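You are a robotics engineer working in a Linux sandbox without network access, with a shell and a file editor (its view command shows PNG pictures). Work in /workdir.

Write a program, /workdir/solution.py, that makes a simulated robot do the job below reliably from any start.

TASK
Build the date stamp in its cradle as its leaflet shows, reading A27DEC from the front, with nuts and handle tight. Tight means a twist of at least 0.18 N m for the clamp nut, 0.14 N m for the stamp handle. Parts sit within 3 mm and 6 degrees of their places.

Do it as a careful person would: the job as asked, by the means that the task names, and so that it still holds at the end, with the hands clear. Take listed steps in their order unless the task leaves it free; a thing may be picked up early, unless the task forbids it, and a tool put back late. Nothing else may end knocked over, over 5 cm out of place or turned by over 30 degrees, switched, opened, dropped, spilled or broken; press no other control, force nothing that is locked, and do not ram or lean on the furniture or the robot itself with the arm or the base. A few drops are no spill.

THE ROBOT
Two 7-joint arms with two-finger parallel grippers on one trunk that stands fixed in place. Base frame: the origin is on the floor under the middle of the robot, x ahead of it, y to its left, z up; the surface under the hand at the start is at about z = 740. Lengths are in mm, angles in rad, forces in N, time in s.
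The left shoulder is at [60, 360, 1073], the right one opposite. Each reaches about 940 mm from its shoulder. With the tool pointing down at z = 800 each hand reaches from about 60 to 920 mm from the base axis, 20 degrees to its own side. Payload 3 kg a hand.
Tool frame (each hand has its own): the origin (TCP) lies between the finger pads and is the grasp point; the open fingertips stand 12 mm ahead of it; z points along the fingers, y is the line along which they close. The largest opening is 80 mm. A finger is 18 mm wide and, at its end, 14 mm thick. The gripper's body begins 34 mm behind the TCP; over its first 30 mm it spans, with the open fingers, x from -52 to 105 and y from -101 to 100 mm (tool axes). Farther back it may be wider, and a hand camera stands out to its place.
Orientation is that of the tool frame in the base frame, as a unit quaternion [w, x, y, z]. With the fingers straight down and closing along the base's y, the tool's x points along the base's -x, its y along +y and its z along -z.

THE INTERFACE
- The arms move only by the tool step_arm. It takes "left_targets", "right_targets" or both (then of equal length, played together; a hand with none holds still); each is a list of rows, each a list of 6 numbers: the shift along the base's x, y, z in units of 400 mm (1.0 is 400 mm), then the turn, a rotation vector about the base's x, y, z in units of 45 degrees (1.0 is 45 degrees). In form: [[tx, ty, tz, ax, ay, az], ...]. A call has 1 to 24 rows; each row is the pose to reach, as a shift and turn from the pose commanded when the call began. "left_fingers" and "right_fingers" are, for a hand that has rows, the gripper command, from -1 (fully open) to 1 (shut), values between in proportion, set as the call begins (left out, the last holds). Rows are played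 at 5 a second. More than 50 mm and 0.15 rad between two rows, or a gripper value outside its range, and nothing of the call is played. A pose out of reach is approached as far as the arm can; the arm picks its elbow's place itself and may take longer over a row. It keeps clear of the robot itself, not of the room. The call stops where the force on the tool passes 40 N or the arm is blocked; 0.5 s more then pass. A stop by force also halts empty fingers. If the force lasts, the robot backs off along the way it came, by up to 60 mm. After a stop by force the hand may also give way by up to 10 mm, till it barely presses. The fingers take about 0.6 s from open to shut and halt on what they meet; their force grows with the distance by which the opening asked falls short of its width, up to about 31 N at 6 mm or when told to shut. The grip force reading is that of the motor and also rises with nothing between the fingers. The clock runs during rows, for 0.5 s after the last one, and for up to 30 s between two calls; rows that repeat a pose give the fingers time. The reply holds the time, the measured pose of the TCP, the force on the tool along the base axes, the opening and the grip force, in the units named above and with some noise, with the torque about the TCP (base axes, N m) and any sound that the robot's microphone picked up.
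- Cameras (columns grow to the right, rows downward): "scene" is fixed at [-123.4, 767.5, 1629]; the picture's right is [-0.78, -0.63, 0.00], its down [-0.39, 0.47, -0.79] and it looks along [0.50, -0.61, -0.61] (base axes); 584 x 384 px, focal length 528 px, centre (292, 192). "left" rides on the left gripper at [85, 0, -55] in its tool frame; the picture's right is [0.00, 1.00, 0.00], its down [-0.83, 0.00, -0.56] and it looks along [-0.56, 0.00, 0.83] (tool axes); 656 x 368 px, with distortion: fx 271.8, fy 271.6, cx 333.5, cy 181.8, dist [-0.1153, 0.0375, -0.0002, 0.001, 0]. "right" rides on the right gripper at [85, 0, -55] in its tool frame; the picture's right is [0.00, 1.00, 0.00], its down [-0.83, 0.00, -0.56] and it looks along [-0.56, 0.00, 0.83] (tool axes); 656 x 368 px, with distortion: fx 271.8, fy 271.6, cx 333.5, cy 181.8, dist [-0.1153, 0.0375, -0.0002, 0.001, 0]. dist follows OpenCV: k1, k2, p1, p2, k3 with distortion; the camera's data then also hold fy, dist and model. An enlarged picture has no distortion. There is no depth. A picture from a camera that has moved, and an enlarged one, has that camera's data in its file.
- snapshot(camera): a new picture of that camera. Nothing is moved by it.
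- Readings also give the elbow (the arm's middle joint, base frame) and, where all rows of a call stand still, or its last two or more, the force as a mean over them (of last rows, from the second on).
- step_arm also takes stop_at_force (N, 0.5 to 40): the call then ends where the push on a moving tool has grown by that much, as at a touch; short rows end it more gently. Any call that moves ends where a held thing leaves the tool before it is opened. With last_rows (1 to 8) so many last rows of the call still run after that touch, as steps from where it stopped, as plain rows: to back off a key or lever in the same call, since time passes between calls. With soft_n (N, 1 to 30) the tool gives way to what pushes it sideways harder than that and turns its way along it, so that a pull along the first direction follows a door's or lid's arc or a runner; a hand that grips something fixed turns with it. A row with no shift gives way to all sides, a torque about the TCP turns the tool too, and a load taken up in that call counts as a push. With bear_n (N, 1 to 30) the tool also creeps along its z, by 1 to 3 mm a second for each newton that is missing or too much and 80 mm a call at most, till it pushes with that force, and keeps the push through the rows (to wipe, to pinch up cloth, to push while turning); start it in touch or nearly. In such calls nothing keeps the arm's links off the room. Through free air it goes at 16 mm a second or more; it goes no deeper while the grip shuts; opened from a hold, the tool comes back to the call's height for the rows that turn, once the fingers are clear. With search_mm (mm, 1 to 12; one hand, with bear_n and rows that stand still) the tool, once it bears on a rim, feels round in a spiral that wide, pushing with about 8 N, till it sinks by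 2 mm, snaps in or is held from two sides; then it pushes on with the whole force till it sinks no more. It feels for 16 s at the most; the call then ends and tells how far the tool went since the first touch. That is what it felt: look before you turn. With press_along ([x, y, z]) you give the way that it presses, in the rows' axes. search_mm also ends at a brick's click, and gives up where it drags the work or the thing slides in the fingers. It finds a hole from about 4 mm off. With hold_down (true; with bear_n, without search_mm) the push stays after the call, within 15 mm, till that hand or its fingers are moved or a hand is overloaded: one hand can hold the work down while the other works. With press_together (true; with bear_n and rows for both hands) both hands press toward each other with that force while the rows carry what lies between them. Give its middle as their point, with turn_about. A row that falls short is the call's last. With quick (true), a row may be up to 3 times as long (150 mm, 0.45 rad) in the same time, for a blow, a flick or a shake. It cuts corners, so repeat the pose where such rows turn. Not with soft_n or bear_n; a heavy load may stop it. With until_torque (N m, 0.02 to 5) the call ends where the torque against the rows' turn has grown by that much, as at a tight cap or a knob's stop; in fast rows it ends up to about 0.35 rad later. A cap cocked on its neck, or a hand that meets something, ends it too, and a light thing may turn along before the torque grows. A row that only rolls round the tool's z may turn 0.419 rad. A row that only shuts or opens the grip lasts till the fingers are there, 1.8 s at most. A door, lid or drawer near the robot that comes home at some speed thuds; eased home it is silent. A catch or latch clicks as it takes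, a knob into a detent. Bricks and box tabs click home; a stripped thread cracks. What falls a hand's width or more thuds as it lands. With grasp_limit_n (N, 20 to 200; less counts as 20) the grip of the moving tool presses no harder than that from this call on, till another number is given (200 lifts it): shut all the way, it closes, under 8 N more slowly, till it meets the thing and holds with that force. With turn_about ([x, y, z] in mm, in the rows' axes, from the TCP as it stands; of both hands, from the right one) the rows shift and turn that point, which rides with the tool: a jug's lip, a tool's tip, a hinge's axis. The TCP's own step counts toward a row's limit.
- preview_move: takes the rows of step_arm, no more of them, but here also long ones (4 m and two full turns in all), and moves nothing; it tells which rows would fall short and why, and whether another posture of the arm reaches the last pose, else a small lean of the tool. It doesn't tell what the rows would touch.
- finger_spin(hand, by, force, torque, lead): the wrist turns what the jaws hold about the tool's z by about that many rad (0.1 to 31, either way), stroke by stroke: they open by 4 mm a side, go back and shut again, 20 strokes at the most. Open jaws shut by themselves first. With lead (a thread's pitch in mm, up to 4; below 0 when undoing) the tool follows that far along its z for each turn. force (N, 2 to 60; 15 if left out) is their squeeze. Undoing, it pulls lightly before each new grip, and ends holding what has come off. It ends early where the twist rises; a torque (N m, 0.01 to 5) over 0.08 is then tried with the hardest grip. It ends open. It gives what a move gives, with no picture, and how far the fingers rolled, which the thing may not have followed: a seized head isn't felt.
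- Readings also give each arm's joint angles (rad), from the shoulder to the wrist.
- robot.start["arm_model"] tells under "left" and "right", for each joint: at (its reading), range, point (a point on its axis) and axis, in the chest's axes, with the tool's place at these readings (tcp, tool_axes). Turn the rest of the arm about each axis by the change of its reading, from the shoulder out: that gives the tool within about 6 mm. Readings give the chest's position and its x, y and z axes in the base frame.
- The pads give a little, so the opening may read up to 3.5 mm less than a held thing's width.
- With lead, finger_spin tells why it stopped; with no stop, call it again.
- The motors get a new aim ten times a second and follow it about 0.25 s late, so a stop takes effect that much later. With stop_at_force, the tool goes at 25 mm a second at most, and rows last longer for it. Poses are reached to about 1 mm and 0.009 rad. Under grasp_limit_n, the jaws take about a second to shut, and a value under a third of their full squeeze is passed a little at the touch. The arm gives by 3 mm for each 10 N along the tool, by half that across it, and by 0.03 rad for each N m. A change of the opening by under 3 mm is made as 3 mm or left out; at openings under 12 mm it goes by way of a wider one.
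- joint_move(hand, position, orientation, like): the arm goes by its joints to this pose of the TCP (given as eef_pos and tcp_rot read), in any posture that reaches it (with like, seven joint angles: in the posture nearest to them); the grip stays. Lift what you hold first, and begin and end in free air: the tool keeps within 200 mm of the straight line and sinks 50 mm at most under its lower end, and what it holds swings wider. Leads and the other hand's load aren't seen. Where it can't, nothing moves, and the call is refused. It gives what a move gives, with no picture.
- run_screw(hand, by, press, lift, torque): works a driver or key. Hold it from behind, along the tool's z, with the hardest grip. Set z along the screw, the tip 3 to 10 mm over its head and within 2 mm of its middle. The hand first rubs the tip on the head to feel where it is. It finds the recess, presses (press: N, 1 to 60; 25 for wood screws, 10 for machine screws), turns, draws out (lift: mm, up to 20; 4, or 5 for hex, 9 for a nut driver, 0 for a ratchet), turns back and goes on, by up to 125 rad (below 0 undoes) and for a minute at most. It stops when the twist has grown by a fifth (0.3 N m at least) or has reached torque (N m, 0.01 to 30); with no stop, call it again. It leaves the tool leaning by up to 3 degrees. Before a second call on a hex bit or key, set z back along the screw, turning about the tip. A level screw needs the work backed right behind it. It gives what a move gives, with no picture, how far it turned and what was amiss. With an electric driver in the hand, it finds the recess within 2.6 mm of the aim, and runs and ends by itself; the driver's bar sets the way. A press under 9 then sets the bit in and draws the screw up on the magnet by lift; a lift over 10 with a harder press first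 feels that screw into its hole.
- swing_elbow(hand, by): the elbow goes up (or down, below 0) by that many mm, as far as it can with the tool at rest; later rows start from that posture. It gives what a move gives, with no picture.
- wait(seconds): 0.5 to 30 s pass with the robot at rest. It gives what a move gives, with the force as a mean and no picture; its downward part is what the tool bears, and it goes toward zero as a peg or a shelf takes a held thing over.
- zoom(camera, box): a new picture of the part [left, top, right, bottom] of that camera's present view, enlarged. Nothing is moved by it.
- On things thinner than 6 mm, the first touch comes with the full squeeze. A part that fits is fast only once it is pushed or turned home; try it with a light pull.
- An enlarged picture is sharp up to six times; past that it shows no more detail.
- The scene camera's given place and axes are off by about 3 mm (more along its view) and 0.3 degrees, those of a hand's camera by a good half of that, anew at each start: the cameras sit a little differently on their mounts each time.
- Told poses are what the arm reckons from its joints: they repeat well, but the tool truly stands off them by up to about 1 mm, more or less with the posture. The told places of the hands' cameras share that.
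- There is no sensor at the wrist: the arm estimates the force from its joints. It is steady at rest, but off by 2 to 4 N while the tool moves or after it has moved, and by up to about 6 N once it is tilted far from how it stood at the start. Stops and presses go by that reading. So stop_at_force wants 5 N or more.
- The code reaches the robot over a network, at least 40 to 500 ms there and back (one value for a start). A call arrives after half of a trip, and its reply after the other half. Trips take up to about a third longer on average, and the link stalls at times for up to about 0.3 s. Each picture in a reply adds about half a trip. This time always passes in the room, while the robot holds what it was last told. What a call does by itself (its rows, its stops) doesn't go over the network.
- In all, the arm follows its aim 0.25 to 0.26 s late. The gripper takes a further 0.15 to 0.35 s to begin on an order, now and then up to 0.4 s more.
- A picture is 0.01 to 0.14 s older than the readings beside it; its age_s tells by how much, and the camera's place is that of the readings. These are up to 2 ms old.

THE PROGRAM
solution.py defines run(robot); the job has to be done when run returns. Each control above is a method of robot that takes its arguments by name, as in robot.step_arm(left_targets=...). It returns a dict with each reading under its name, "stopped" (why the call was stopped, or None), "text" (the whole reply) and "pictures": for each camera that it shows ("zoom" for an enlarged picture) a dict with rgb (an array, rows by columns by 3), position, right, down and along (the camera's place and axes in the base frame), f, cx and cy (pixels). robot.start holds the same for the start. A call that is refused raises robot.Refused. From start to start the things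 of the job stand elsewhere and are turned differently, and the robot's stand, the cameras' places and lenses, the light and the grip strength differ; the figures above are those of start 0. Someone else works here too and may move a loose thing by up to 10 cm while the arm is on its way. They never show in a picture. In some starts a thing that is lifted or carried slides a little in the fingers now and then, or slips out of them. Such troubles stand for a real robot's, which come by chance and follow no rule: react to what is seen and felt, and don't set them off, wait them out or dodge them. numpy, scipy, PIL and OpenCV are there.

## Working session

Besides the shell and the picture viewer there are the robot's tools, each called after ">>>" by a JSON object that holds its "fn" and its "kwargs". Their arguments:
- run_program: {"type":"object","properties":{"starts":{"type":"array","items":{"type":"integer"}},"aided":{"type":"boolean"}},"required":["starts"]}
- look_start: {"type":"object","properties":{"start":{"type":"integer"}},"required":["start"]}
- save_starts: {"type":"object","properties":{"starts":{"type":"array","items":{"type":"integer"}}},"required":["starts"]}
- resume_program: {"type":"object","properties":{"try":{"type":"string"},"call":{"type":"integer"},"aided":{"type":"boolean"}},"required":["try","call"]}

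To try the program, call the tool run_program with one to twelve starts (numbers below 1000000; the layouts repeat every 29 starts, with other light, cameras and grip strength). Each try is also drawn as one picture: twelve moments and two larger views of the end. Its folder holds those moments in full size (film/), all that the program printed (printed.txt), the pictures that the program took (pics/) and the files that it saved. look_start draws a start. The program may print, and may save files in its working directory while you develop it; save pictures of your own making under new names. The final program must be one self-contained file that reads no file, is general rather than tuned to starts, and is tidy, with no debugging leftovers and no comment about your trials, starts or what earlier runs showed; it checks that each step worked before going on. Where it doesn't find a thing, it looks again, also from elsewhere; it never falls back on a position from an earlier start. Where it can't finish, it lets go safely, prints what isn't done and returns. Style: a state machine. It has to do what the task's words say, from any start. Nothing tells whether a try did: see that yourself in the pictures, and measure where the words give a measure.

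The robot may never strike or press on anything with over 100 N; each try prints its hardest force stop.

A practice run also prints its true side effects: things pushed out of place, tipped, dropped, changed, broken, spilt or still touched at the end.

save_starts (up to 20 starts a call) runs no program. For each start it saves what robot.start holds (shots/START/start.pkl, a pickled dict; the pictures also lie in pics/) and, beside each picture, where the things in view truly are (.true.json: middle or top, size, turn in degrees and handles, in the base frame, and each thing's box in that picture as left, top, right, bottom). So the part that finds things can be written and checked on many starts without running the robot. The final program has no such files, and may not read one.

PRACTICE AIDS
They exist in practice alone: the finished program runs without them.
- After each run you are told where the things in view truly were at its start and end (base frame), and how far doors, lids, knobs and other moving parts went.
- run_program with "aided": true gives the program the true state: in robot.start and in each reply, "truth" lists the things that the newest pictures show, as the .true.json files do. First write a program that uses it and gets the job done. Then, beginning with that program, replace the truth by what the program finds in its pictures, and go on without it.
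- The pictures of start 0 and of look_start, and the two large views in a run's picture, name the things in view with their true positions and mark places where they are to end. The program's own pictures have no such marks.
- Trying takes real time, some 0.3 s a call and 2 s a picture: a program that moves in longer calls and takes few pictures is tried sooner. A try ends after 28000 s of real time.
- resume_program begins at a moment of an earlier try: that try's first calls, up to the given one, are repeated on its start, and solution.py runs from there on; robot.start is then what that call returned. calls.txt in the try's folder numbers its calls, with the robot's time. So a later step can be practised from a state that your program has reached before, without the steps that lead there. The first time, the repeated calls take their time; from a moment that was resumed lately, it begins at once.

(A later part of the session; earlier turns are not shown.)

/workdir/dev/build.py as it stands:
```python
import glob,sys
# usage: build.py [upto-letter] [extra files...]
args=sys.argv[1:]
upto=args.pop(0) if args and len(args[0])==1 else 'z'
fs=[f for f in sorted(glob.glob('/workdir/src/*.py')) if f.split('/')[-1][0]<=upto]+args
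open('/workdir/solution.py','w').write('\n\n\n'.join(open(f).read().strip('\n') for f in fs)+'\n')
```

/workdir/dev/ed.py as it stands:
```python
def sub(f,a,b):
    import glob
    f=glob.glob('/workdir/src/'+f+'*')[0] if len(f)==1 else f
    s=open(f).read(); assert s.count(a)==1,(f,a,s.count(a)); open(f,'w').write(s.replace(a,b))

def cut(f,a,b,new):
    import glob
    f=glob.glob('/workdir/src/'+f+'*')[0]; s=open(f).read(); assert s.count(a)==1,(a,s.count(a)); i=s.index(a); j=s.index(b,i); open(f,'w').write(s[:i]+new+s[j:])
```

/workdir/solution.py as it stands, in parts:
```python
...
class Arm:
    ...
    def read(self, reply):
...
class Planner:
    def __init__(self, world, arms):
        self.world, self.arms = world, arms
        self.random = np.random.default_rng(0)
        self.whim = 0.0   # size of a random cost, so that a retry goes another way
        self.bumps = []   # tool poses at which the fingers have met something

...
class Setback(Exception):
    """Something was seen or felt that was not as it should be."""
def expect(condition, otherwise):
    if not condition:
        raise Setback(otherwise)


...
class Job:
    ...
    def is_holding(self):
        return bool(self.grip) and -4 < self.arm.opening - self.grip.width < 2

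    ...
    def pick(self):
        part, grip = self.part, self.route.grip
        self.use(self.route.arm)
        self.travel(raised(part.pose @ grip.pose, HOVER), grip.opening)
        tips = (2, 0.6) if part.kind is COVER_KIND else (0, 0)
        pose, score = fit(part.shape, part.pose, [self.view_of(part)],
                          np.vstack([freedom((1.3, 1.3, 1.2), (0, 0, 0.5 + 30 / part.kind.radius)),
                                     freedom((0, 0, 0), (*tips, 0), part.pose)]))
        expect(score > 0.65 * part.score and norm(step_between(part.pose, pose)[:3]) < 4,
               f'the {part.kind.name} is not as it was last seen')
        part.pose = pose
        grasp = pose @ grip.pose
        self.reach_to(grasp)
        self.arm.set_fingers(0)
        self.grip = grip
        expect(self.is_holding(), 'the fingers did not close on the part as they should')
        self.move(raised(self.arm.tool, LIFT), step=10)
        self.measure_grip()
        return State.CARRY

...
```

```bash
cd /workdir && grep -n -i "cover" src/b_models.py src/c_fitting.py src/d_arm.py; sed -n '/^class Kind/,/^class Thing/p' src/b_models.py src/c_fitting.py src/e_world.py | head -90; cat dev/env.py
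```

```text
src/b_models.py:15:COVER_Z = TYPE_Z + TYPE_HEIGHT
src/b_models.py:16:COVER_THICKNESS = 7.0
src/b_models.py:17:COVER_STUD_TOP = 17.0
src/b_models.py:20:HANDLE_Z = 8.3       # underside of the tight handle, over the underside of the cover
src/b_models.py:93:def cover_shape():
src/b_models.py:94:    return Shape([(box((-86, 86), (-18, 18), (0, COVER_THICKNESS)), 'clear'),
src/b_models.py:95:                  (lathe([(3, COVER_THICKNESS), (3, 16.4), (2.4, COVER_STUD_TOP)], 16), 'stud')],
src/b_models.py:96:                 [ring(4.8, COVER_THICKNESS, 16, x) for x in (-STUD_X, STUD_X)])
src/b_models.py:133:CRADLE, FRAME, COVER = cradle_shape(), frame_shape(), cover_shape()
src/b_models.py:134:COVER_STUD = Shape(COVER.pieces[1:], spacing=0.4)
class Kind:
    """A sort of thing: its shape, how many there are and the ways that it can lie."""

    def __init__(self, name, shape, colour, count=1, tips=(), symmetry=2):
        self.name, self.shape, self.colour = name, shape, colour
        self.count, self.symmetry = count, symmetry
        self.rests = [self.laid(turn(tip * DEG)) for tip in (np.zeros(3), *tips)]
        self.solid = np.vstack([points for points, paint in shape.pieces if paint != 'vague'])
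        self.centre = (self.solid.min(0) + self.solid.max(0)) / 2
        self.radius = norm(self.solid - self.centre, axis=1).max()

    def laid(self, lying):
        """The pose in which it touches z = 0 in some attitude, its middle over the origin."""
        centre = apply(lying, Z * self.shape.middle[2])
        return shift(*-centre[:2], -apply(lying, self.shape.corners)[:, 2].min()) @ lying

    def attitudes(self):
        """Every way that it can lie, at every yaw that looks different."""
        for rest in self.rests:
            span = 2 * np.pi / (self.symmetry if abs(rest[2, 2]) > 0.99 else 1)
            count = int(span * min(self.radius, 80) / 5) + 1
            for yaw in np.linspace(0, span, count, endpoint=False):
                yield turn(Z * yaw) @ rest


LEAFLET_KIND = Kind('leaflet', LEAFLET, 'print', symmetry=1)
CRADLE_KIND = Kind('cradle', CRADLE, 'green')
FRAME_KIND = Kind('frame', FRAME, 'white', tips=[90 * X])
COVER_KIND = Kind('cover', COVER, 'clear')
NUT_KIND = Kind('nut', NUT, 'black', 2, [50 * Y, 90 * Y, 180 * Y], symmetry=12)
HANDLE_KIND = Kind('handle', HANDLE, 'red', 1, [83.7 * Y, 180 * Y], symmetry=12)
TYPE_KINDS = {colour: Kind('type', shape, colour, sum(c == colour for c, _ in GLYPHS.values()),
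                           [90 * Y, 90 * X, 180 * Y]) for colour, shape in TYPES.items()}
PART_KINDS = [FRAME_KIND, HANDLE_KIND, *TYPE_KINDS.values(), NUT_KIND, COVER_KIND]
KINDS = [LEAFLET_KIND, CRADLE_KIND, *[Kind('holder', shape, 'wood') for shape in HOLDERS],
         Kind('rest', REST, 'wood'), *PART_KINDS]


class Thing:
import glob,pickle,sys,time
sys.path.insert(0,'/workdir/dev')
from mont import mont
for _f in sorted(glob.glob('/workdir/src/*.py')): exec(compile(open(_f).read(),_f,'exec'))
np.set_printoptions(suppress=True,precision=2,linewidth=170)
from scipy.optimize import least_squares
def draw(view,items,up=2,crop=False):
    im=cv2.resize(view.rgb[...,::-1],None,fx=up,fy=up,interpolation=cv2.INTER_CUBIC)
    im=np.clip(im*min(3,230/np.percentile(im,99.5)),0,255).astype(np.uint8); al=[]
    for shape,pose in items:
        o=Outline(shape,pose,view,3000)
        for u in (view.project(apply(pose,o.points))+.5)*up-.5:
            al.append(u); x,y=np.rint(u).astype(int); im[y:y+(2 if up>1 else 1),x:x+(2 if up>1 else 1)]=(255,0,255)
    if crop and al:
        lo=np.maximum(np.min(al,0)-30,0).astype(int); hi=(np.max(al,0)+30).astype(int); im=im[lo[1]:hi[1],lo[0]:hi[0]]
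    return im
def told_tool(r,h):
    q=r[h+'_tcp_rot']; T=shift(r[h+'_eef_pos']); T[:3,:3]=Rotation.from_quat([*q[1:],q[0]]).as_matrix(); return T
def ortho(view,T,w,h,res):
    a,b=np.meshgrid((np.arange(w)-(w-1)/2)*res,-(np.arange(h)-(h-1)/2)*res)
    return sample(view.rgb,view.project(apply(T,np.dstack([a,b,0*a]))),cv2.BORDER_CONSTANT)[...,::-1].copy()
def pts(shape,corners,idx):
    s=shape.samples[idx]; a=corners[s[:,0].astype(int)]; b=corners[s[:,1].astype(int)]
    return a+(b-a)*s[:,4:]
def corners_of(m): return np.vstack([p for p,_ in m[0]]+list(m[1]))
def measure(make,par,fixed,poses,views,free,reaches=(6,4,3,2,2),spacing=1.5,sig=1.):
    """fit shape parameters, each view with its own small pose change"""
    par=dict(par); names=[k for k in par if k not in fixed]; par0=dict(par); nf=len(free); x=np.zeros(len(names)+nf*len(views))
    def un(x):
        p=dict(par0); p.update({k:par0[k]+x[i] for i,k in enumerate(names)})
        return p,[moved(T,x[len(names)+nf*i:][:nf]@free) for i,T in enumerate(poses)]
    for reach in reaches:
        par,P=un(x); sh=Shape(*make(**par),spacing=spacing)
        M=[]
        for T,v in zip(P,views):
            o=Outline(sh,T,v,1500); M.append((o,*o.match(T,reach)))
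        def res(x):
            p,P=un(x); c=corners_of(make(**p)); r=[]
            for T,(o,uv,ac,w) in zip(P,M):
                e=((o.view.project(apply(T,pts(sh,c,o.index)))-uv)*ac).sum(1); s=.35*reach
                r.append(w*np.sign(e)*s*np.sqrt(np.log1p((e/s)**2)))
            return np.r_[np.concatenate(r),x[:len(names)]/sig,x[len(names):]*2]
        s=least_squares(res,x,method='lm',max_nfev=8*(len(x)+1),diff_step=None); x=s.x
    par,P=un(x); sh=Shape(*make(**par),spacing=spacing)
    sd=np.sqrt(np.diag(np.linalg.inv(s.jac.T@s.jac)))
    print(' '.join('%s=%.2f(%.2f)'%(k,par[k],sd[i]) for i,k in enumerate(names)))
    print('support',np.array([support(sh,T,[v]) for T,v in zip(P,views)]))
    return sh,P,par
SV=[1,3,5,7,8,10,16,17,18,21,22,26]
def load(s): return pickle.load(open(f'/workdir/runs/007_start{s}/sv.pkl','rb'))
GL={'letter a':'A','letter b':'B','letter c':'C','letter d':'D','letter e':'E','figure two':'2','figure three':'3','figure four':'4','figure seven':'7'}
K=np.array([1,1,1,57.3,57.3,57.3])
def desc(T): return np.r_[T[:3,3],heading(T[:3,0])/DEG,turn_between(turn(Z*heading(T[:3,0])),T)[:2]/DEG]
def V(e,mount=None):
    v=View(e['c'],e['tool']@(e['mount'] if mount is None else mount),fingers_at(e['tool'],e['opening'])); v.rgb=e['c']['rgb']; return v
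def measure2(make,par,fixed,groups,free,reaches=(8,6,4,3,2,2),spacing=1.,sig=1.,jit=.12):
    """groups: (pose, views); views of a group share the pose up to a small jitter"""
    names=[k for k in par if k not in fixed]; par0=dict(par); nf=len(free); views=[v for _,vs in groups for v in vs]; gi=[i for i,(_,vs) in enumerate(groups) for v in vs]
    n0=len(names); n1=n0+nf*len(groups); x=np.zeros(n1+3*len(views))
    def un(x):
        p=dict(par0); p.update({k:par0[k]+x[i] for i,k in enumerate(names)})
        return p,[shift(x[n1+3*j:][:3]*jit)@moved(groups[g][0],x[n0+nf*g:][:nf]@free) for j,g in enumerate(gi)]
    for reach in reaches:
        par,P=un(x); sh=Shape(*make(**par),spacing=spacing); M=[]
        for T,v in zip(P,views):
            o=Outline(sh,T,v,1500); M.append((o,*o.match(T,reach)))
        def res(x):
            p,P=un(x); c=corners_of(make(**p)); r=[]
            for T,(o,uv,ac,w) in zip(P,M):
                e=((o.view.project(apply(T,pts(sh,c,o.index)))-uv)*ac).sum(1); s=.35*reach
                r.append(.4*w*np.sign(e)*s*np.sqrt(np.log1p((e/s)**2)))
            return np.r_[np.concatenate(r),x[:n0]/sig,x[n0:]]
        s=least_squares(res,x,method='trf',max_nfev=8); x=s.x
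    par,P=un(x); sh=Shape(*make(**par),spacing=spacing)
    sd=np.sqrt(np.diag(np.linalg.inv(s.jac.T@s.jac)))
    print(' '.join('%s=%.2f(%.2f)'%(k,par[k],sd[i]) for i,k in enumerate(names)))
    print('support',np.array([support(sh,T,[v]) for T,v in zip(P,views)]),'jitter',np.abs(x[n1:]).max()*jit)
    return sh,P,par
def geo0(tag):
    cal=pickle.load(open('/workdir/dev/cal0.pkl','rb'))
    return cal,[e for e in pickle.load(open('/workdir/runs/006_start0/geo.pkl','rb')) if e['tag']==tag]
def camera_pose(picture):
    u, _, vt = np.linalg.svd(np.c_[picture['right'], picture['down'], picture['along']])
    pose = shift(picture['position'])
    pose[:3, :3] = u @ vt
    return pose
```

```bash
cd /workdir && python3 - <<'E'
exec(open('dev/ed.py').read())
sub('g', """        expect(self.is_holding(), 'the fingers did not close on the part as they should')
""", """        if not self.is_holding():
            self.planner.bumps.append(grasp)
            raise Setback('the fingers did not close on the part as they should')
""")
sub('f', "# tool poses at which the fingers have met something", "# tool poses at which the fingers have met something, or missed")
E
awk 'length>100' src/*.py; python3 dev/build.py; python3 -m py_compile solution.py; rm -rf __pycache__; wc solution.py; grep -n "pickle\|trace\|_log\|forced" solution.py; python3 -m pyflakes solution.py 2>&1 | head; diff <(cat dev/final_v2.py) solution.py | head -150
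```

```text
  2122  12317 102501 solution.py
python3.13: No module named pyflakes
803d802
<         self.least_shown = 0.4 if shape is LEAFLET else 0.8
893a893,907
> def leaflet_place(cells, bare):
>     """Where on a map of the bare table the leaflet, facing the robot, leaves its footprint."""
>     row, column = np.array(bare.shape) // 2
>     around = cells[row - 70:row + 71, column - 70:column + 71] - cells[row, column]
>     found = []
>     for yaw in np.arange(-150, -29, 1.5) * DEG:
>         along, back, _ = np.moveaxis(apply(turn(-Z * yaw), around), -1, 0)
>         outside = np.maximum(abs(along) - LEAFLET.corners[:, 0].max(), -back)
>         under, rim = (outside < 0) & (back < 60), (abs(outside - 15) < 15) & (back < 30)
>         template = rim / rim.sum() - under / under.sum()
>         _, score, _, at = cv2.minMaxLoc(cv2.filter2D(np.float32(bare), -1, template))
>         found.append((score, shift(cells[at[::-1]]) @ turn(Z * yaw)))
>     return max(found, key=lambda one: one[0])[1]
> 
> 
996c1010
<         """Find the table's edges from where its colour shows."""
---
>         """Find the table's edges from where its colour shows, and the leaflet from where not."""
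1003a1018,1021
>         guess = leaflet_place(cells, np.maximum(bare, self.inland(cells) < 0))
>         pose, score = fit(LEAFLET, guess, views, freedom((3, 5, 0), (0, 0, 0.8)))
>         if score > 0.3:
>             self.things.append(Thing(LEAFLET_KIND, pose, score))
1038c1056
<                      if bare_share(thing, views) < (0.12 if kind is LEAFLET_KIND else 0.6)]
---
>                      if bare_share(thing, views) < 0.6]
1136,1137c1154
<             guesses = [pose for pose in poses
<                        if view.shows(apply(pose, kind.solid)).mean() > kind.least_shown]
---
>             guesses = [pose for pose in poses if view.shows(apply(pose, kind.solid)).mean() > 0.8]
1285c1302
<         self.bumps = []   # tool poses at which the fingers have met something
---
>         self.bumps = []   # tool poses at which the fingers have met something, or missed
1444,1445c1461,1465
<         tools = shift(top) @ FROM_ABOVE @ shift(0, 0, -14)
<         ways = np.array([[shift(share * pull) @ tools for share in (0, 0.5, 1)] for pull in pulls])
---
>         tips = apply_each(FROM_ABOVE, box((-7, 7), (-14, 14), (12,)))
>         lowest = [tip[tip[:, 2] < tip[:, 2].min() + 0.5].mean(0) for tip in tips]
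>         tools = np.array([shift(top - low) for low in lowest]) @ FROM_ABOVE
>         shares = np.array([0, 0.5, 1]) - 0.11   # pressed behind its middle, it does not tip over
>         ways = np.array([[shift(share * pull) @ tools for share in shares] for pull in pulls])
1449c1469
<         return (self.arms[arm], tools[best], pulls[way]) if costs.min() < np.inf else None
---
>         return (self.arms[arm], ways[way, 0, best], pulls[way]) if costs.min() < np.inf else None
1524c1544
<         self.part, self.mate, self.jams = None, self, 0
---
>         self.part, self.mate, self.hitches = None, self, 0
1594c1614,1615
<         undone = [f'{step.verb} the {step.seat.name}' for step in self.steps if not step.done]
---
>         undone = [f'{step.verb} the {seat.name}' for step in self.steps if not step.done
>                   for seat in (step.seat, step.seat.mate if step.verb == 'tighten' else step.seat)]
1741,1744c1762,1765
<     def note_jam(self, seat):
<         """After repeated jams the part is put aside, and the seat is searched for a stray one."""
<         seat.jams += 1
<         if seat.jams % 3 == 0:
---
>     def note_hitch(self, seat):
>         """At every third hitch the part is put aside, and the seat is searched for a stray one."""
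>         seat.hitches += 1
>         if seat.hitches % 3 == 0:
1857c1878
<         if self.world.table is None:
---
>         if not self.world.things:
1858a1880
>             expect(self.world.things, 'the leaflet is not seen')
1965c1987,1989
<         expect(self.is_holding(), 'the fingers did not close on the part as they should')
---
>         if not self.is_holding():
>             self.planner.bumps.append(grasp)
>             raise Setback('the fingers did not close on the part as they should')
2010,2012c2034
<         if not -6 < height < max(2.5, (seat.entry - seat.lands) / 3):
<             self.note_jam(seat)
<             raise Setback('it did not go home')
---
>         expect(-6 < height < max(2.5, (seat.entry - seat.lands) / 3), 'it did not go home')
2065a2088,2089
>         elif self.grip:
>             self.note_hitch(self.step.seat)
```

```bash
cd /workdir && cp solution.py dev/final_v3.py && rm -rf dev/src_v3 && cp -r src dev/src_v3
```

```text
(no output)
```

>>> {"fn": "run_program", "kwargs": {"starts": [147,148,149,150,151,152,153,154]}}

```text
start 147: the program ran to its end; ended at 1454 s after 658 calls; force stops 0; side effects: none; picture: runs/046_start147/film.png
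truly, at the start (base frame, mm): type frame middle [503.0, -392.0, 762.0], turned 76.0 degrees; letter a type middle [523.0, 61.0, 756.0], turned -104.0 degrees; figure two type middle [461.0, 315.0, 756.0], turned 53.0 degrees; figure seven type middle [762.0, 277.0, 756.0], turned -77.0 degrees; letter d type middle [540.0, 128.0, 756.0], turned 77.0 degrees; letter e type middle [732.0, 86.0, 756.0], turned 64.0 degrees; letter c type middle [540.0, -90.0, 756.0], turned -58.0 degrees; clear cover middle [463.0, -197.0, 748.0], turned 69.0 degrees; clamp nut middle [757.0, -186.0, 749.0], turned 160.0 degrees; clamp nut middle [671.0, -189.0, 749.0], turned -74.0 degrees; stamp handle middle [734.0, -361.0, 755.0], turned -19.0 degrees; figure four type middle [520.0, 220.0, 762.0], turned -90.0 degrees; letter holder middle [640.0, 240.0, 749.0], turned -90.0 degrees; figure three type middle [520.0, 260.0, 762.0], turned -90.0 degrees; letter b type middle [640.0, 280.0, 762.0], turned -90.0 degrees; figure holder middle [520.0, 240.0, 749.0], turned -90.0 degrees
truly, at the end (base frame, mm): type frame middle [635.0, -25.0, 782.0], turned 90.0 degrees; letter a type middle [635.0, 23.0, 772.0], turned -90.0 degrees; figure two type middle [635.0, 4.0, 772.0], turned -90.0 degrees; figure seven type middle [635.0, -16.0, 772.0], turned -90.0 degrees; letter d type middle [635.0, -35.0, 772.0], turned -90.0 degrees; letter e type middle [635.0, -55.0, 772.0], turned -90.0 degrees; letter c type middle [635.0, -74.0, 772.0], turned -90.0 degrees; clear cover middle [636.0, -26.0, 796.0], turned 90.0 degrees; clamp nut middle [635.0, 48.0, 805.0], turned 8.0 degrees; clamp nut middle [635.0, -98.0, 805.0], turned 175.0 degrees; stamp handle middle [636.0, -26.0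, 832.0], turned 83.0 degrees; figure three type middle [520.0, 260.0, 762.0], turned -90.0 degrees; figure four type middle [520.0, 220.0, 762.0], turned -90.0 degrees; figure holder middle [520.0, 240.0, 749.0], turned -90.0 degrees; cover rest middle [600.0, -295.0, 746.0], turned -90.0 degrees; letter b type middle [640.0, 280.0, 762.0], turned -90.0 degrees
The stamp is built.

start 148: the program ran to its end; ended at 2321 s after 1096 calls; force stops 0; side effects: none; picture: runs/046_start148/film.png
truly, at the start (base frame, mm): type frame middle [539.0, -62.0, 762.0], turned 110.0 degrees; letter a type middle [745.0, 242.0, 756.0], turned 106.0 degrees; figure two type middle [811.0, 103.0, 756.0], turned 69.0 degrees; figure seven type middle [625.0, 347.0, 756.0], turned 70.0 degrees; letter d type middle [792.0, 38.0, 756.0], turned 14.0 degrees; letter e type middle [792.0, -38.0, 756.0], turned -155.0 degrees; letter c type middle [502.0, 81.0, 756.0], turned 91.0 degrees; clear cover middle [598.0, -301.0, 757.0], turned -139.0 degrees; clamp nut middle [733.0, -174.0, 749.0], turned 169.0 degrees; clamp nut middle [632.0, -182.0, 749.0], turned -79.0 degrees; stamp handle middle [677.0, -446.0, 755.0], turned 49.0 degrees; figure four type middle [570.0, 220.0, 762.0], turned -90.0 degrees; figure three type middle [570.0, 260.0, 762.0], turned -90.0 degrees; figure holder middle [570.0, 240.0, 749.0], turned -90.0 degrees; letter b type middle [690.0, 280.0, 762.0], turned -90.0 degrees; cover rest middle [661.0, -328.0, 746.0], turned -83.0 degrees
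truly, at the end (base frame, mm): type frame middle [685.0, -25.0, 782.0], turned 90.0 degrees; letter a type middle [685.0, 24.0, 772.0], turned -90.0 degrees; figure two type middle [685.0, 4.0, 772.0], turned -90.0 degrees; figure seven type middle [685.0, -15.0, 772.0], turned -90.0 degrees; letter d type middle [685.0, -35.0, 772.0], turned -90.0 degrees; letter e type middle [685.0, -54.0, 772.0], turned -90.0 degrees; letter c type middle [685.0, -74.0, 772.0], turned -90.0 degrees; clear cover middle [686.0, -25.0, 796.0], turned -90.0 degrees; clamp nut middle [685.0, -98.0, 805.0], turned 30.0 degrees; clamp nut middle [685.0, 48.0, 805.0], turned 62.0 degrees; stamp handle middle [686.0, -25.0, 832.0], turned 35.0 degrees; figure three type middle [570.0, 260.0, 762.0], turned -90.0 degrees; figure four type middle [570.0, 220.0, 762.0], turned -90.0 degrees; figure holder middle [570.0, 240.0, 749.0], turned -90.0 degrees; spray bottle middle [250.0, 710.0, 885.0], turned 90.0 degrees
truly, parts that move: spray bottle trigger turns from 0 (shut) to 20 (open) degrees: -0 at the start, -0 to -0 on the way, -0 at the end
fit the type 2: stopped (left hand): the held thing left the tool; the commanded pose is now the measured one
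fit the type 2: the part met something before the table
fit the type 2: the part met something before the table
fit the type 2: the part met something before the table
fit the type 2: the part met something before the table
fit the type 2: the part met something before the table
fit the type 2: the part met something before the table
fit the type 2: the part met something before the table
fit the type 2: the part met something before the table
fit the type 2: the part met something before the table
fit the type 2: stopped (left hand): the held thing left the tool; the commanded pose is now the measured one
fit the type 2: the type cannot be taken as it lies
fit the type D: stopped (left hand): the held thing left the tool; the commanded pose is now the measured one
The stamp is built.

start 149: the program ran to its end; ended at 1558 s after 827 calls; force stops 0; side effects: none; picture: runs/046_start149/film.png
truly, at the start (base frame, mm): type frame middle [523.0, -383.0, 762.0], turned -79.0 degrees; letter a type middle [766.0, 80.0, 756.0], turned -101.0 degrees; figure two type middle [633.0, 84.0, 756.0], turned -161.0 degrees; figure seven type middle [775.0, -58.0, 756.0], turned -64.0 degrees; letter d type middle [587.0, -52.0, 756.0], turned -88.0 degrees; letter e type middle [505.0, 151.0, 756.0], turned -37.0 degrees; letter c type middle [505.0, 351.0, 756.0], turned -30.0 degrees; clear cover middle [632.0, -259.0, 760.0], turned -104.0 degrees; clamp nut middle [795.0, -157.0, 749.0], turned -77.0 degrees; clamp nut middle [811.0, -314.0, 749.0], turned -39.0 degrees; stamp handle middle [725.0, -483.0, 755.0], turned 33.0 degrees; cover rest middle [643.0, -328.0, 746.0], turned -95.0 degrees; figure four type middle [570.0, 170.0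, 762.0], turned -90.0 degrees; figure three type middle [570.0, 210.0, 762.0], turned -90.0 degrees; figure holder middle [570.0, 190.0, 749.0], turned -90.0 degrees; letter holder middle [690.0, 190.0, 749.0], turned -90.0 degrees
truly, at the end (base frame, mm): type frame middle [685.0, -75.0, 782.0], turned -90.0 degrees; letter a type middle [685.0, -27.0, 772.0], turned -90.0 degrees; figure two type middle [685.0, -46.0, 772.0], turned -90.0 degrees; figure seven type middle [685.0, -66.0, 772.0], turned -90.0 degrees; letter d type middle [685.0, -85.0, 772.0], turned -90.0 degrees; letter e type middle [685.0, -105.0, 772.0], turned -90.0 degrees; letter c type middle [685.0, -124.0, 772.0], turned -90.0 degrees; clear cover middle [685.0, -76.0, 796.0], turned 90.0 degrees; clamp nut middle [685.0, -148.0, 805.0], turned 34.0 degrees; clamp nut middle [685.0, -2.0, 805.0], turned 11.0 degrees; stamp handle middle [685.0, -76.0, 832.0], turned -142.0 degrees; figure three type middle [570.0, 210.0, 762.0], turned -90.0 degrees; figure four type middle [570.0, 170.0, 762.0], turned -90.0 degrees; figure holder middle [570.0, 190.0, 749.0], turned -90.0 degrees; cover rest middle [643.0, -328.0, 746.0], turned -95.0 degrees
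truly, parts that move: spray bottle trigger turns from 0 (shut) to 20 (open) degrees: -0 at the start, -0 to -0 on the way, -0 at the end
fit the clear cover: the cover is not as it was last seen
The stamp is built.

start 150: the program ran to its end; ended at 2099 s after 1160 calls; force stops 1, the hardest at 40 N; side effects: none; picture: runs/046_start150/film.png
truly, at the start (base frame, mm): type frame middle [633.0, -79.0, 762.0], turned 65.0 degrees; letter a type middle [845.0, 136.0, 756.0], turned 155.0 degrees; figure two type middle [636.0, 81.0, 756.0], turned -128.0 degrees; figure seven type middle [660.0, 153.0, 756.0], turned 32.0 degrees; letter d type middle [799.0, 202.0, 756.0], turned 51.0 degrees; letter e type middle [807.0, 263.0, 756.0], turned -94.0 degrees; letter c type middle [819.0, 324.0, 756.0], turned 163.0 degrees; clear cover middle [538.0, -247.0, 751.0], turned 173.0 degrees; clamp nut middle [787.0, -204.0, 749.0], turned -174.0 degrees; clamp nut middle [717.0, -214.0, 749.0], turned 20.0 degrees; stamp handle middle [724.0, -302.0, 776.0], turned -91.0 degrees; cover rest middle [605.0, -258.0, 746.0], turned -113.0 degrees; figure three type middle [620.0, 310.0, 762.0], turned -90.0 degrees; figure four type middle [620.0, 270.0, 762.0], turned -90.0 degrees; figure holder middle [620.0, 290.0, 749.0], turned -90.0 degrees; letter b type middle [740.0, 330.0, 762.0], turned -90.0 degrees
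truly, at the end (base frame, mm): type frame middle [735.0, 25.0, 782.0], turned 90.0 degrees; letter a type middle [735.0, 74.0, 772.0], turned -90.0 degrees; figure two type middle [735.0, 54.0, 772.0], turned -90.0 degrees; figure seven type middle [735.0, 35.0, 772.0], turned -90.0 degrees; letter d type middle [735.0, 15.0, 772.0], turned -90.0 degrees; letter e type middle [735.0, -4.0, 772.0], turned -90.0 degrees; letter c type middle [736.0, -23.0, 772.0], turned -90.0 degrees; clear cover middle [735.0, 25.0, 796.0], turned 90.0 degrees; clamp nut middle [735.0, -48.0, 805.0], turned -66.0 degrees; clamp nut middle [735.0, 98.0, 805.0], turned -70.0 degrees; stamp handle middle [735.0, 25.0, 832.0], turned -21.0 degrees; figure three type middle [620.0, 310.0, 762.0], turned -90.0 degrees; figure four type middle [620.0, 270.0, 762.0], turned -90.0 degrees; figure holder middle [620.0, 290.0, 749.0], turned -90.0 degrees; cover rest middle [605.0, -258.0, 746.0], turned -113.0 degrees
fit the type D: stopped (left hand): the held thing left the tool; the commanded pose is now the measured one
fit the type D: the type cannot be taken as it lies
fit the type D: the type cannot be taken as it lies
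fit the type E: stopped in row 5 (left hand): the held thing left the tool; the commanded pose is now the measured one
fit the type C: stopped (right hand): the held thing left the tool; the commanded pose is now the measured one
The stamp is built.

start 151: the program ran to its end; ended at 1481 s after 758 calls; force stops 0; side effects: none; picture: runs/046_start151/film.png
truly, at the start (base frame, mm): type frame middle [563.0, -411.0, 762.0], turned -166.0 degrees; letter a type middle [813.0, 234.0, 756.0], turned -171.0 degrees; figure two type middle [711.0, 1.0, 756.0], turned 10.0 degrees; figure seven type middle [544.0, 25.0, 756.0], turned 60.0 degrees; letter d type middle [648.0, 397.0, 756.0], turned 125.0 degrees; letter e type middle [748.0, 187.0, 756.0], turned 27.0 degrees; letter c type middle [474.0, -10.0, 756.0], turned -55.0 degrees; clear cover middle [569.0, -256.0, 760.0], turned 88.0 degrees; clamp nut middle [656.0, -194.0, 749.0], turned -67.0 degrees; clamp nut middle [625.0, -302.0, 749.0], turned -157.0 degrees; stamp handle middle [702.0, -366.0, 755.0], turned 96.0 degrees; figure four type middle [520.0, 220.0, 762.0], turned -90.0 degrees; cover rest middle [556.0, -298.0, 746.0], turned -94.0 degrees; figure three type middle [520.0, 260.0, 762.0], turned -90.0 degrees; figure holder middle [520.0, 240.0, 749.0], turned -90.0 degrees; letter b type middle [640.0, 280.0, 762.0], turned -90.0 degrees
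truly, at the end (base frame, mm): type frame middle [635.0, -25.0, 782.0], turned -90.0 degrees; letter a type middle [635.0, 24.0, 772.0], turned -90.0 degrees; figure two type middle [635.0, 4.0, 772.0], turned -90.0 degrees; figure seven type middle [635.0, -15.0, 772.0], turned -90.0 degrees; letter d type middle [635.0, -35.0, 772.0], turned -90.0 degrees; letter e type middle [635.0, -54.0, 772.0], turned -90.0 degrees; letter c type middle [636.0, -74.0, 772.0], turned -90.0 degrees; clear cover middle [635.0, -25.0, 796.0], turned 90.0 degrees; clamp nut middle [635.0, -98.0, 805.0], turned 8.0 degrees; clamp nut middle [635.0, 48.0, 805.0], turned -133.0 degrees; stamp handle middle [635.0, -25.0, 832.0], turned 163.0 degrees; figure three type middle [520.0, 260.0, 762.0], turned -90.0 degrees; figure four type middle [520.0, 220.0, 762.0], turned -90.0 degrees; figure holder middle [520.0, 240.0, 749.0], turned -90.0 degrees; cover rest middle [556.0, -298.0, 746.0], turned -94.0 degrees; letter b type middle [640.0, 280.0, 762.0], turned -90.0 degrees
fit the type D: stopped in row 5 (left hand): the held thing left the tool; the commanded pose is now the measured one
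The stamp is built.

start 152: the program ran to its end; ended at 1418 s after 731 calls; force stops 0; side effects: none; picture: runs/046_start152/film.png
truly, at the start (base frame, mm): type frame middle [586.0, -160.0, 762.0], turned -89.0 degrees; letter a type middle [591.0, 22.0, 756.0], turned -117.0 degrees; figure two type middle [560.0, 334.0, 756.0], turned -93.0 degrees; figure seven type middle [563.0, 64.0, 756.0], turned 83.0 degrees; letter d type middle [539.0, -67.0, 756.0], turned 1.0 degrees; letter e type middle [496.0, -7.0, 756.0], turned 42.0 degrees; letter c type middle [715.0, 361.0, 756.0], turned 115.0 degrees; clear cover middle [611.0, -374.0, 756.0], turned -97.0 degrees; clamp nut middle [695.0, -240.0, 749.0], turned -71.0 degrees; clamp nut middle [736.0, -337.0, 749.0], turned -150.0 degrees; stamp handle middle [859.0, -409.0, 776.0], turned -56.0 degrees; figure four type middle [570.0, 170.0, 762.0], turned -90.0 degrees; figure three type middle [570.0, 210.0, 762.0], turned -90.0 degrees; figure holder middle [570.0, 190.0, 749.0], turned -90.0 degrees; letter b type middle [690.0, 230.0, 762.0], turned -90.0 degrees; letter holder middle [690.0, 190.0, 749.0], turned -90.0 degrees
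truly, at the end (base frame, mm): type frame middle [685.0, -75.0, 782.0], turned -90.0 degrees; letter a type middle [684.0, -26.0, 772.0], turned -90.0 degrees; figure two type middle [685.0, -46.0, 772.0], turned -90.0 degrees; figure seven type middle [685.0, -65.0, 772.0], turned -90.0 degrees; letter d type middle [685.0, -84.0, 772.0], turned -90.0 degrees; letter e type middle [685.0, -104.0, 772.0], turned -90.0 degrees; letter c type middle [685.0, -123.0, 772.0], turned -90.0 degrees; clear cover middle [685.0, -75.0, 796.0], turned 90.0 degrees; clamp nut middle [685.0, -148.0, 805.0], turned 2.0 degrees; clamp nut middle [685.0, -2.0, 805.0], turned -119.0 degrees; stamp handle middle [685.0, -75.0, 832.0], turned 89.0 degrees; spray bottle middle [250.0, 660.0, 885.0], turned 90.0 degrees; figure three type middle [570.0, 210.0, 762.0], turned -90.0 degrees; figure four type middle [570.0, 170.0, 762.0], turned -90.0 degrees; figure holder middle [570.0, 190.0, 749.0], turned -90.0 degrees; cover rest middle [647.0, -331.0, 746.0], turned -89.0 degrees
The stamp is built.

start 153: the program ran to its end; ended at 2440 s after 968 calls; force stops 0; side effects: none; picture: runs/046_start153/film.png
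truly, at the start (base frame, mm): type frame middle [862.0, -148.0, 762.0], turned 87.0 degrees; letter a type middle [687.0, 337.0, 756.0], turned -67.0 degrees; figure two type middle [623.0, 130.0, 756.0], turned -121.0 degrees; figure seven type middle [857.0, 188.0, 756.0], turned 66.0 degrees; letter d type middle [557.0, 269.0, 756.0], turned 53.0 degrees; letter e type middle [633.0, 470.0, 756.0], turned -31.0 degrees; letter c type middle [800.0, 172.0, 756.0], turned 156.0 degrees; clear cover middle [615.0, -134.0, 748.0], turned -170.0 degrees; clamp nut middle [799.0, -110.0, 749.0], turned -112.0 degrees; clamp nut middle [795.0, -235.0, 749.0], turned -64.0 degrees; stamp handle middle [780.0, -317.0, 755.0], turned 157.0 degrees; figure four type middle [620.0, 270.0, 762.0], turned -90.0 degrees; figure three type middle [620.0, 310.0, 762.0], turned -90.0 degrees; figure holder middle [620.0, 290.0, 749.0], turned -90.0 degrees; letter b type middle [740.0, 330.0, 762.0], turned -90.0 degrees; letter holder middle [740.0, 290.0, 749.0], turned -90.0 degrees
truly, at the end (base frame, mm): type frame middle [735.0, 25.0, 782.0], turned 90.0 degrees; letter a type middle [735.0, 73.0, 772.0], turned -90.0 degrees; figure two type middle [735.0, 54.0, 772.0], turned -90.0 degrees; figure seven type middle [735.0, 34.0, 772.0], turned -90.0 degrees; letter d type middle [735.0, 15.0, 772.0], turned -90.0 degrees; letter e type middle [735.0, -5.0, 772.0], turned -90.0 degrees; letter c type middle [736.0, -24.0, 772.0], turned -90.0 degrees; clear cover middle [735.0, 24.0, 796.0], turned 90.0 degrees; clamp nut middle [735.0, -48.0, 805.0], turned -150.0 degrees; clamp nut middle [735.0, 98.0, 805.0], turned -117.0 degrees; stamp handle middle [735.0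, 24.0, 832.0], turned -122.0 degrees; figure three type middle [620.0, 310.0, 762.0], turned -90.0 degrees; figure four type middle [620.0, 270.0, 762.0], turned -90.0 degrees; figure holder middle [620.0, 290.0, 749.0], turned -90.0 degrees
fit the right clamp nut: the nut is not as it was last seen
The stamp is built.

start 154: the program ran to its end; ended at 1387 s after 710 calls; force stops 0; side effects: none; picture: runs/046_start154/film.png
truly, at the start (base frame, mm): type frame middle [456.0, -366.0, 762.0], turned -77.0 degrees; letter a type middle [472.0, 349.0, 756.0], turned -125.0 degrees; figure two type middle [654.0, 52.0, 756.0], turned 84.0 degrees; figure seven type middle [698.0, 270.0, 756.0], turned -23.0 degrees; letter d type middle [447.0, 138.0, 756.0], turned 13.0 degrees; letter e type middle [727.0, 40.0, 756.0], turned 180.0 degrees; letter c type middle [716.0, 93.0, 756.0], turned -7.0 degrees; clear cover middle [490.0, -151.0, 748.0], turned -109.0 degrees; clamp nut middle [709.0, -229.0, 749.0], turned -153.0 degrees; clamp nut middle [720.0, -294.0, 749.0], turned -86.0 degrees; stamp handle middle [823.0, -392.0, 755.0], turned -67.0 degrees; figure four type middle [520.0, 170.0, 762.0], turned -90.0 degrees; figure three type middle [520.0, 210.0, 762.0], turned -90.0 degrees; letter b type middle [640.0, 230.0, 762.0], turned -90.0 degrees; letter holder middle [640.0, 190.0, 749.0], turned -90.0 degrees; figure holder middle [520.0, 190.0, 749.0], turned -90.0 degrees
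truly, at the end (base frame, mm): type frame middle [635.0, -75.0, 782.0], turned -90.0 degrees; letter a type middle [635.0, -26.0, 772.0], turned -90.0 degrees; figure two type middle [635.0, -45.0, 772.0], turned -90.0 degrees; figure seven type middle [635.0, -65.0, 772.0], turned -90.0 degrees; letter d type middle [635.0, -84.0, 772.0], turned -90.0 degrees; letter e type middle [635.0, -104.0, 772.0], turned -90.0 degrees; letter c type middle [636.0, -123.0, 772.0], turned -90.0 degrees; clear cover middle [636.0, -75.0, 796.0], turned -90.0 degrees; clamp nut middle [635.0, -148.0, 805.0], turned -147.0 degrees; clamp nut middle [635.0, -2.0, 805.0], turned -36.0 degrees; stamp handle middle [636.0, -75.0, 832.0], turned 28.0 degrees; figure three type middle [520.0, 210.0, 762.0], turned -90.0 degrees; figure four type middle [520.0, 170.0, 762.0], turned -90.0 degrees; cover rest middle [600.0, -345.0, 746.0], turned -90.0 degrees; figure holder middle [520.0, 190.0, 749.0], turned -90.0 degrees; spray bottle middle [200.0, 660.0, 885.0], turned 90.0 degrees
truly, parts that move: spray bottle trigger turns from 0 (shut) to 20 (open) degrees: -0 at the start, -0 to -0 on the way, -0 at the end
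fit the type frame: the arm fell short
The stamp is built.
```

```bash
cd /workdir && cat dev/pz.py; head -c 1500 runs/046_start148/calls.txt; echo; grep -n "left the tool" runs/046_start148/calls.txt | cut -c1-200; grep -n -i "force" runs/046_start150/calls.txt | grep -v "stop_at_force\|finger_spin" | cut -c1-260 | head
```

```text
# list / montage the zoom pictures of a non-debug run: pz.py RUN first last [n ...]
import sys,glob,json,cv2,numpy as np
d=glob.glob('/workdir/runs/'+sys.argv[1]+'*')[0]; a,b=map(int,sys.argv[2:4]); show=list(map(int,sys.argv[4:])); ims=[]
for f in sorted(glob.glob(d+'/pics/*.json')):
    n=int(f.split('/')[-1].split('_')[0])
    if 'true' in f: continue
    j=json.load(open(f))
    if a<=n<=b: print(n,f.split('_')[-1][:-5],np.round(j['position']),np.round(j['along'],2),round(j['f']))
    if n in show:
        im=cv2.resize(cv2.imread(f[:-5]+'.png'),(480,270)); cv2.putText(im,str(n),(5,22),0,.7,(0,255,255),2); ims.append(im)
if ims:
    while len(ims)%3 and len(ims)>3: ims.append(ims[0]*0)
    cv2.imwrite('/workdir/dev/m.png',np.vstack([np.hstack(ims[i:i+3]) for i in range(0,len(ims),3)]))
1 0.1 s snapshot
2 0.5 s snapshot
3 2.3 s joint_move
4 3.9 s joint_move
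5 5.6 s step_arm
6 5.8 s zoom
7 6.2 s zoom
8 8.7 s joint_move
9 10.3 s joint_move
10 12.8 s step_arm
11 13.0 s zoom
12 13.4 s zoom
13 15.6 s step_arm
14 15.9 s zoom
15 17.7 s step_arm
16 17.9 s zoom
17 20.6 s step_arm
18 20.8 s zoom
19 22.7 s step_arm
20 22.9 s zoom
21 25.0 s joint_move
22 27.5 s joint_move
23 29.7 s step_arm
24 30.0 s zoom
25 31.9 s step_arm
26 32.1 s zoom
27 34.6 s step_arm
28 34.8 s zoom
29 36.7 s step_arm
30 36.9 s zoom
31 39.0 s joint_move
32 40.7 s joint_move
33 72.7 s joint_move
34 74.6 s joint_move
35 76.4 s joint_move
36 77.9 s step_arm
37 78.2 s zoom
38 78.6 s zoom
39 83.0 s joint_move
40 84.6 s step_arm
41 84.9 s zoom
42 85.3 s zoom
43 89.7 s joint_move
44 91.1 s joint_move
45 92.8 s step_arm
46 93.1 s zoom
47 97.4 s step_arm
48 99.7 s step_arm
49 101.8 s step_arm
50 103.6 s step_arm
51 103.8 s zoom
52 107.8 s joint_move
53 109.4 s joint_move
54 110.8 s joint_move
55 112.4 s joint_move
56 113.8 s joint_move
57 114.9 s step_arm
58 115.1 s zoom
59 118.6 s step_arm
60 121.2 s step_arm
61 123.2 s step_arm
62 127.1 s step_arm
63 128.8 s joint_move
64 130.7 s joint_move
65 132.5 s joint_move
66 134.0 s step_arm
67 134.2 s zoom
68 134.7 s zoom
69 140.4 s joint_move
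70 142.3 s joint_move
71 143.8 s step_arm
72 144.1 s zoom
73 148.4 s step_arm
74 150.8 s step_arm
75 152.7 s step_arm
76 154.4 s step_arm
77 154.7 s zoom
78 157.0 s joint_move
79 158.2 s joint_move
80 159.6 s joint_move
81 
```

View /workdir/runs/046_start148/film.png

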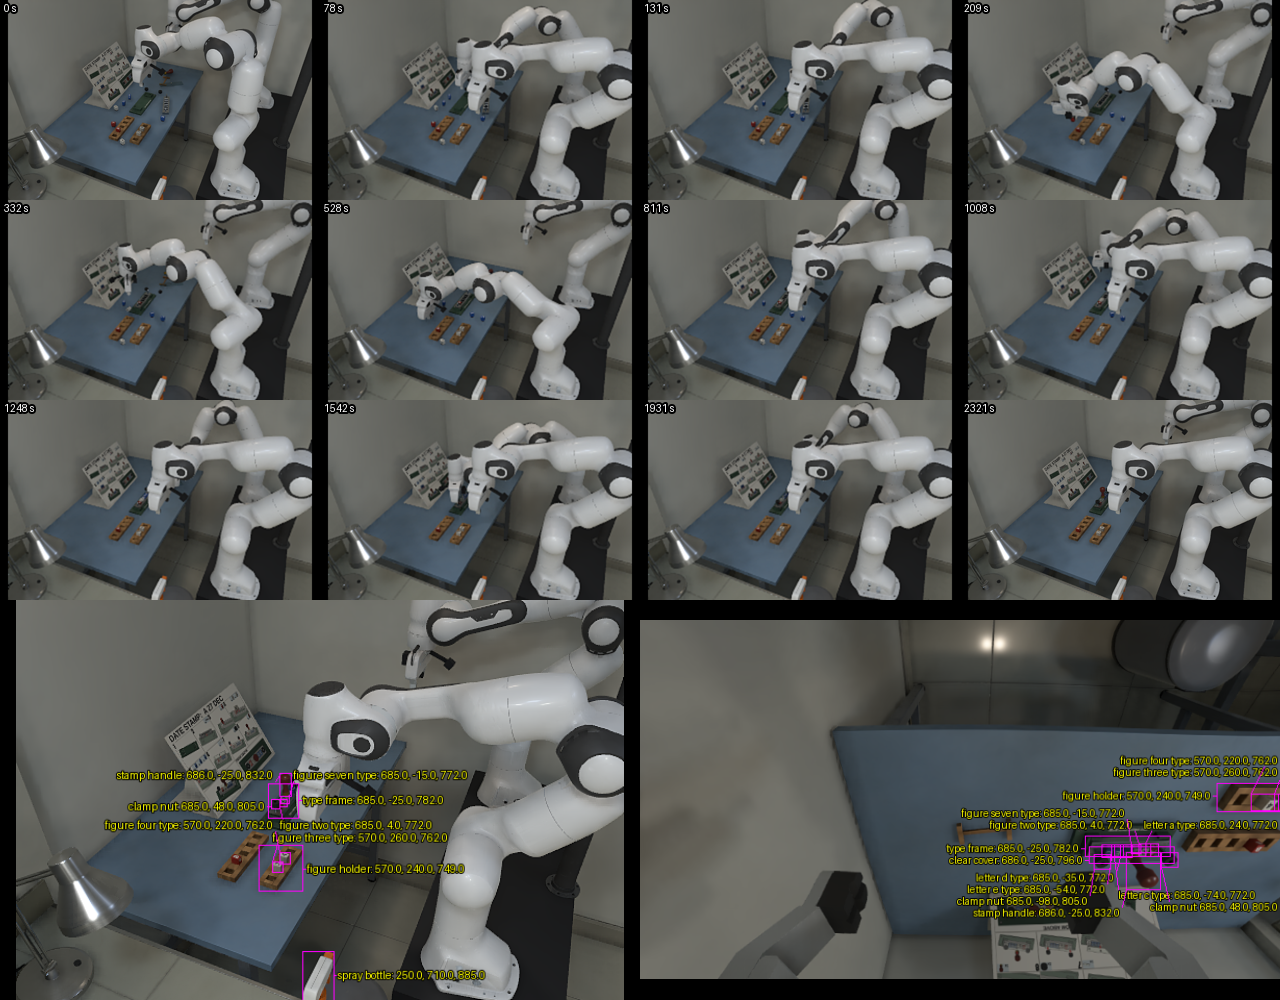

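```bash
cd /workdir && python3 dev/pz.py 046_start148 34 100 | awk '{printf "%s | ", $0; if (NR%2==0) print ""}' | sed 's/  */ /g'
```

```text
35 zoom [ 489. -119. 1139.] [ 0.24 -0. -0.97] 315 | 45 zoom [577. -24. 961.] [ 0.56 0. -0.83] 315 | 
46 zoom [577. -24. 961.] [ 0.56 0. -0.83] 490 | 50 zoom [695. -25. 900.] [ 0.63 -0.13 -0.76] 315 | 
51 zoom [695. -25. 900.] [ 0.63 -0.13 -0.76] 710 | 56 zoom [697. -81. 850.] [ 0.74 0.34 -0.58] 882 | 
63 zoom [697. -81. 835.] [ 0.74 0.34 -0.58] 561 | 71 zoom [648. -2. 821.] [-0.57 0.57 -0.59] 560 | 
83 zoom [ 453. -111. 953.] [ 0.49 0.29 -0.83] 315 | 84 zoom [ 453. -111. 953.] [ 0.49 0.29 -0.83] 544 | 
89 zoom [ 568. -144. 864.] [-0.19 0.53 -0.83] 257 | 95 zoom [ 567. -143. 850.] [-0.19 0.52 -0.83] 248 | 
```

```bash
cd /workdir && python3 dev/pz.py 046_start148 150 420 | awk '{printf "%s | ", $0; if (NR%3==0) print ""}' | sed 's/  */ /g; s/zoom //g; s/\. / /g'
```

```text
150 [687 95 915.] [-0.01 -0.41 -0.91] 352 | 151 [687 95 914.] [-0.01 -0.41 -0.91] 1165 | 157 [715 91 899.] [ 0.64 0.14 -0.76] 315 | 
158 [715 91 899.] [ 0.64 0.14 -0.76] 728 | 163 [718 141 842.] [ 0.76 -0.3 -0.58] 776 | 168 [718 138 829.] [ 0.75 -0.29 -0.59] 514 | 
185 [ 646 -103 999.] [ 0.28 0.49 -0.83] 315 | 190 [ 777 -104 1000.] [-0.28 0.49 -0.83] 315 | 200 [ 778 122 1000.] [-0.28 -0.49 -0.83] 315 | 
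205 [817 71 910.] [-0.56 0 -0.83] 315 | 206 [817 71 910.] [-0.56 0 -0.83] 915 | 213 [668 32 910.] [ 0.49 0.28 -0.83] 315 | 
214 [668 32 910.] [ 0.49 0.28 -0.83] 753 | 218 [664 71 888.] [ 0.43 0.01 -0.9 ] 1197 | 223 [662 70 873.] [ 0.43 0.01 -0.9 ] 596 | 
233 [ 486 -146 860.] [ 0.37 0.02 -0.93] 594 | 237 [ 465 -147 834.] [ 0.56 0.03 -0.82] 572 | 244 [ 465 -146 834.] [ 0.57 0.03 -0.82] 572 | 
251 [ 464 -146 834.] [ 0.57 0.03 -0.82] 572 | 257 [ 464 -148 834.] [ 0.56 0.03 -0.82] 572 | 270 [651 -21 833.] [-0.57 -0.03 -0.82] 572 | 
283 [ 465 -146 834.] [ 0.57 0.03 -0.82] 572 | 290 [ 464 -148 833.] [ 0.57 0.04 -0.82] 570 | 304 [716 176 833.] [ 0.57 0.04 -0.82] 572 | 
319 [ 464 -149 834.] [ 0.57 0.04 -0.82] 572 | 334 [717 176 834.] [ 0.57 0.04 -0.82] 572 | 344 [594 212 959.] [ 0.63 -0.42 -0.66] 315 | 
349 [861 231 975.] [-0.49 -0.49 -0.73] 315 | 353 [705 277 968.] [ 0.14 -0.7 -0.7 ] 315 | 359 [603 108 898.] [ 0.63 0.13 -0.76] 315 | 
360 [603 108 898.] [ 0.63 0.13 -0.76] 719 | 366 [769 198 892.] [-0.49 -0.48 -0.73] 315 | 367 [769 198 893.] [-0.49 -0.48 -0.73] 686 | 
372 [660 190 907.] [ 0.28 -0.49 -0.83] 315 | 373 [660 190 907.] [ 0.28 -0.49 -0.83] 764 | 378 [583 121 881.] [ 0.76 0 -0.65] 315 | 
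379 [583 121 881.] [ 0.76 0 -0.65] 712 | 389 [815 198 890.] [-0.48 -0.49 -0.73] 315 | 390 [815 198 890.] [-0.48 -0.49 -0.73] 689 | 
395 [705 189 906.] [ 0.29 -0.49 -0.83] 315 | 396 [705 189 906.] [ 0.29 -0.49 -0.83] 771 | 400 [809 210 823.] [-0.52 -0.74 -0.42] 791 | 
405 [808 210 808.] [-0.5 -0.75 -0.43] 633 | 415 [553 -35 892.] [ 0.31 0.3 -0.9 ] 625 | 
```

```bash
cd /workdir && python3 dev/pz.py 046_start148 0 0 206 214 218 223 233 237 244 304 360
```

```text
0 left [ 481.  161. 1117.] [ 0.56  0.   -0.83] 272
0 right [ 514. -329. 1140.] [ 0.56  0.   -0.83] 272
0 scene [  12. 1244. 1820.] [ 0.32 -0.74 -0.59] 528
```

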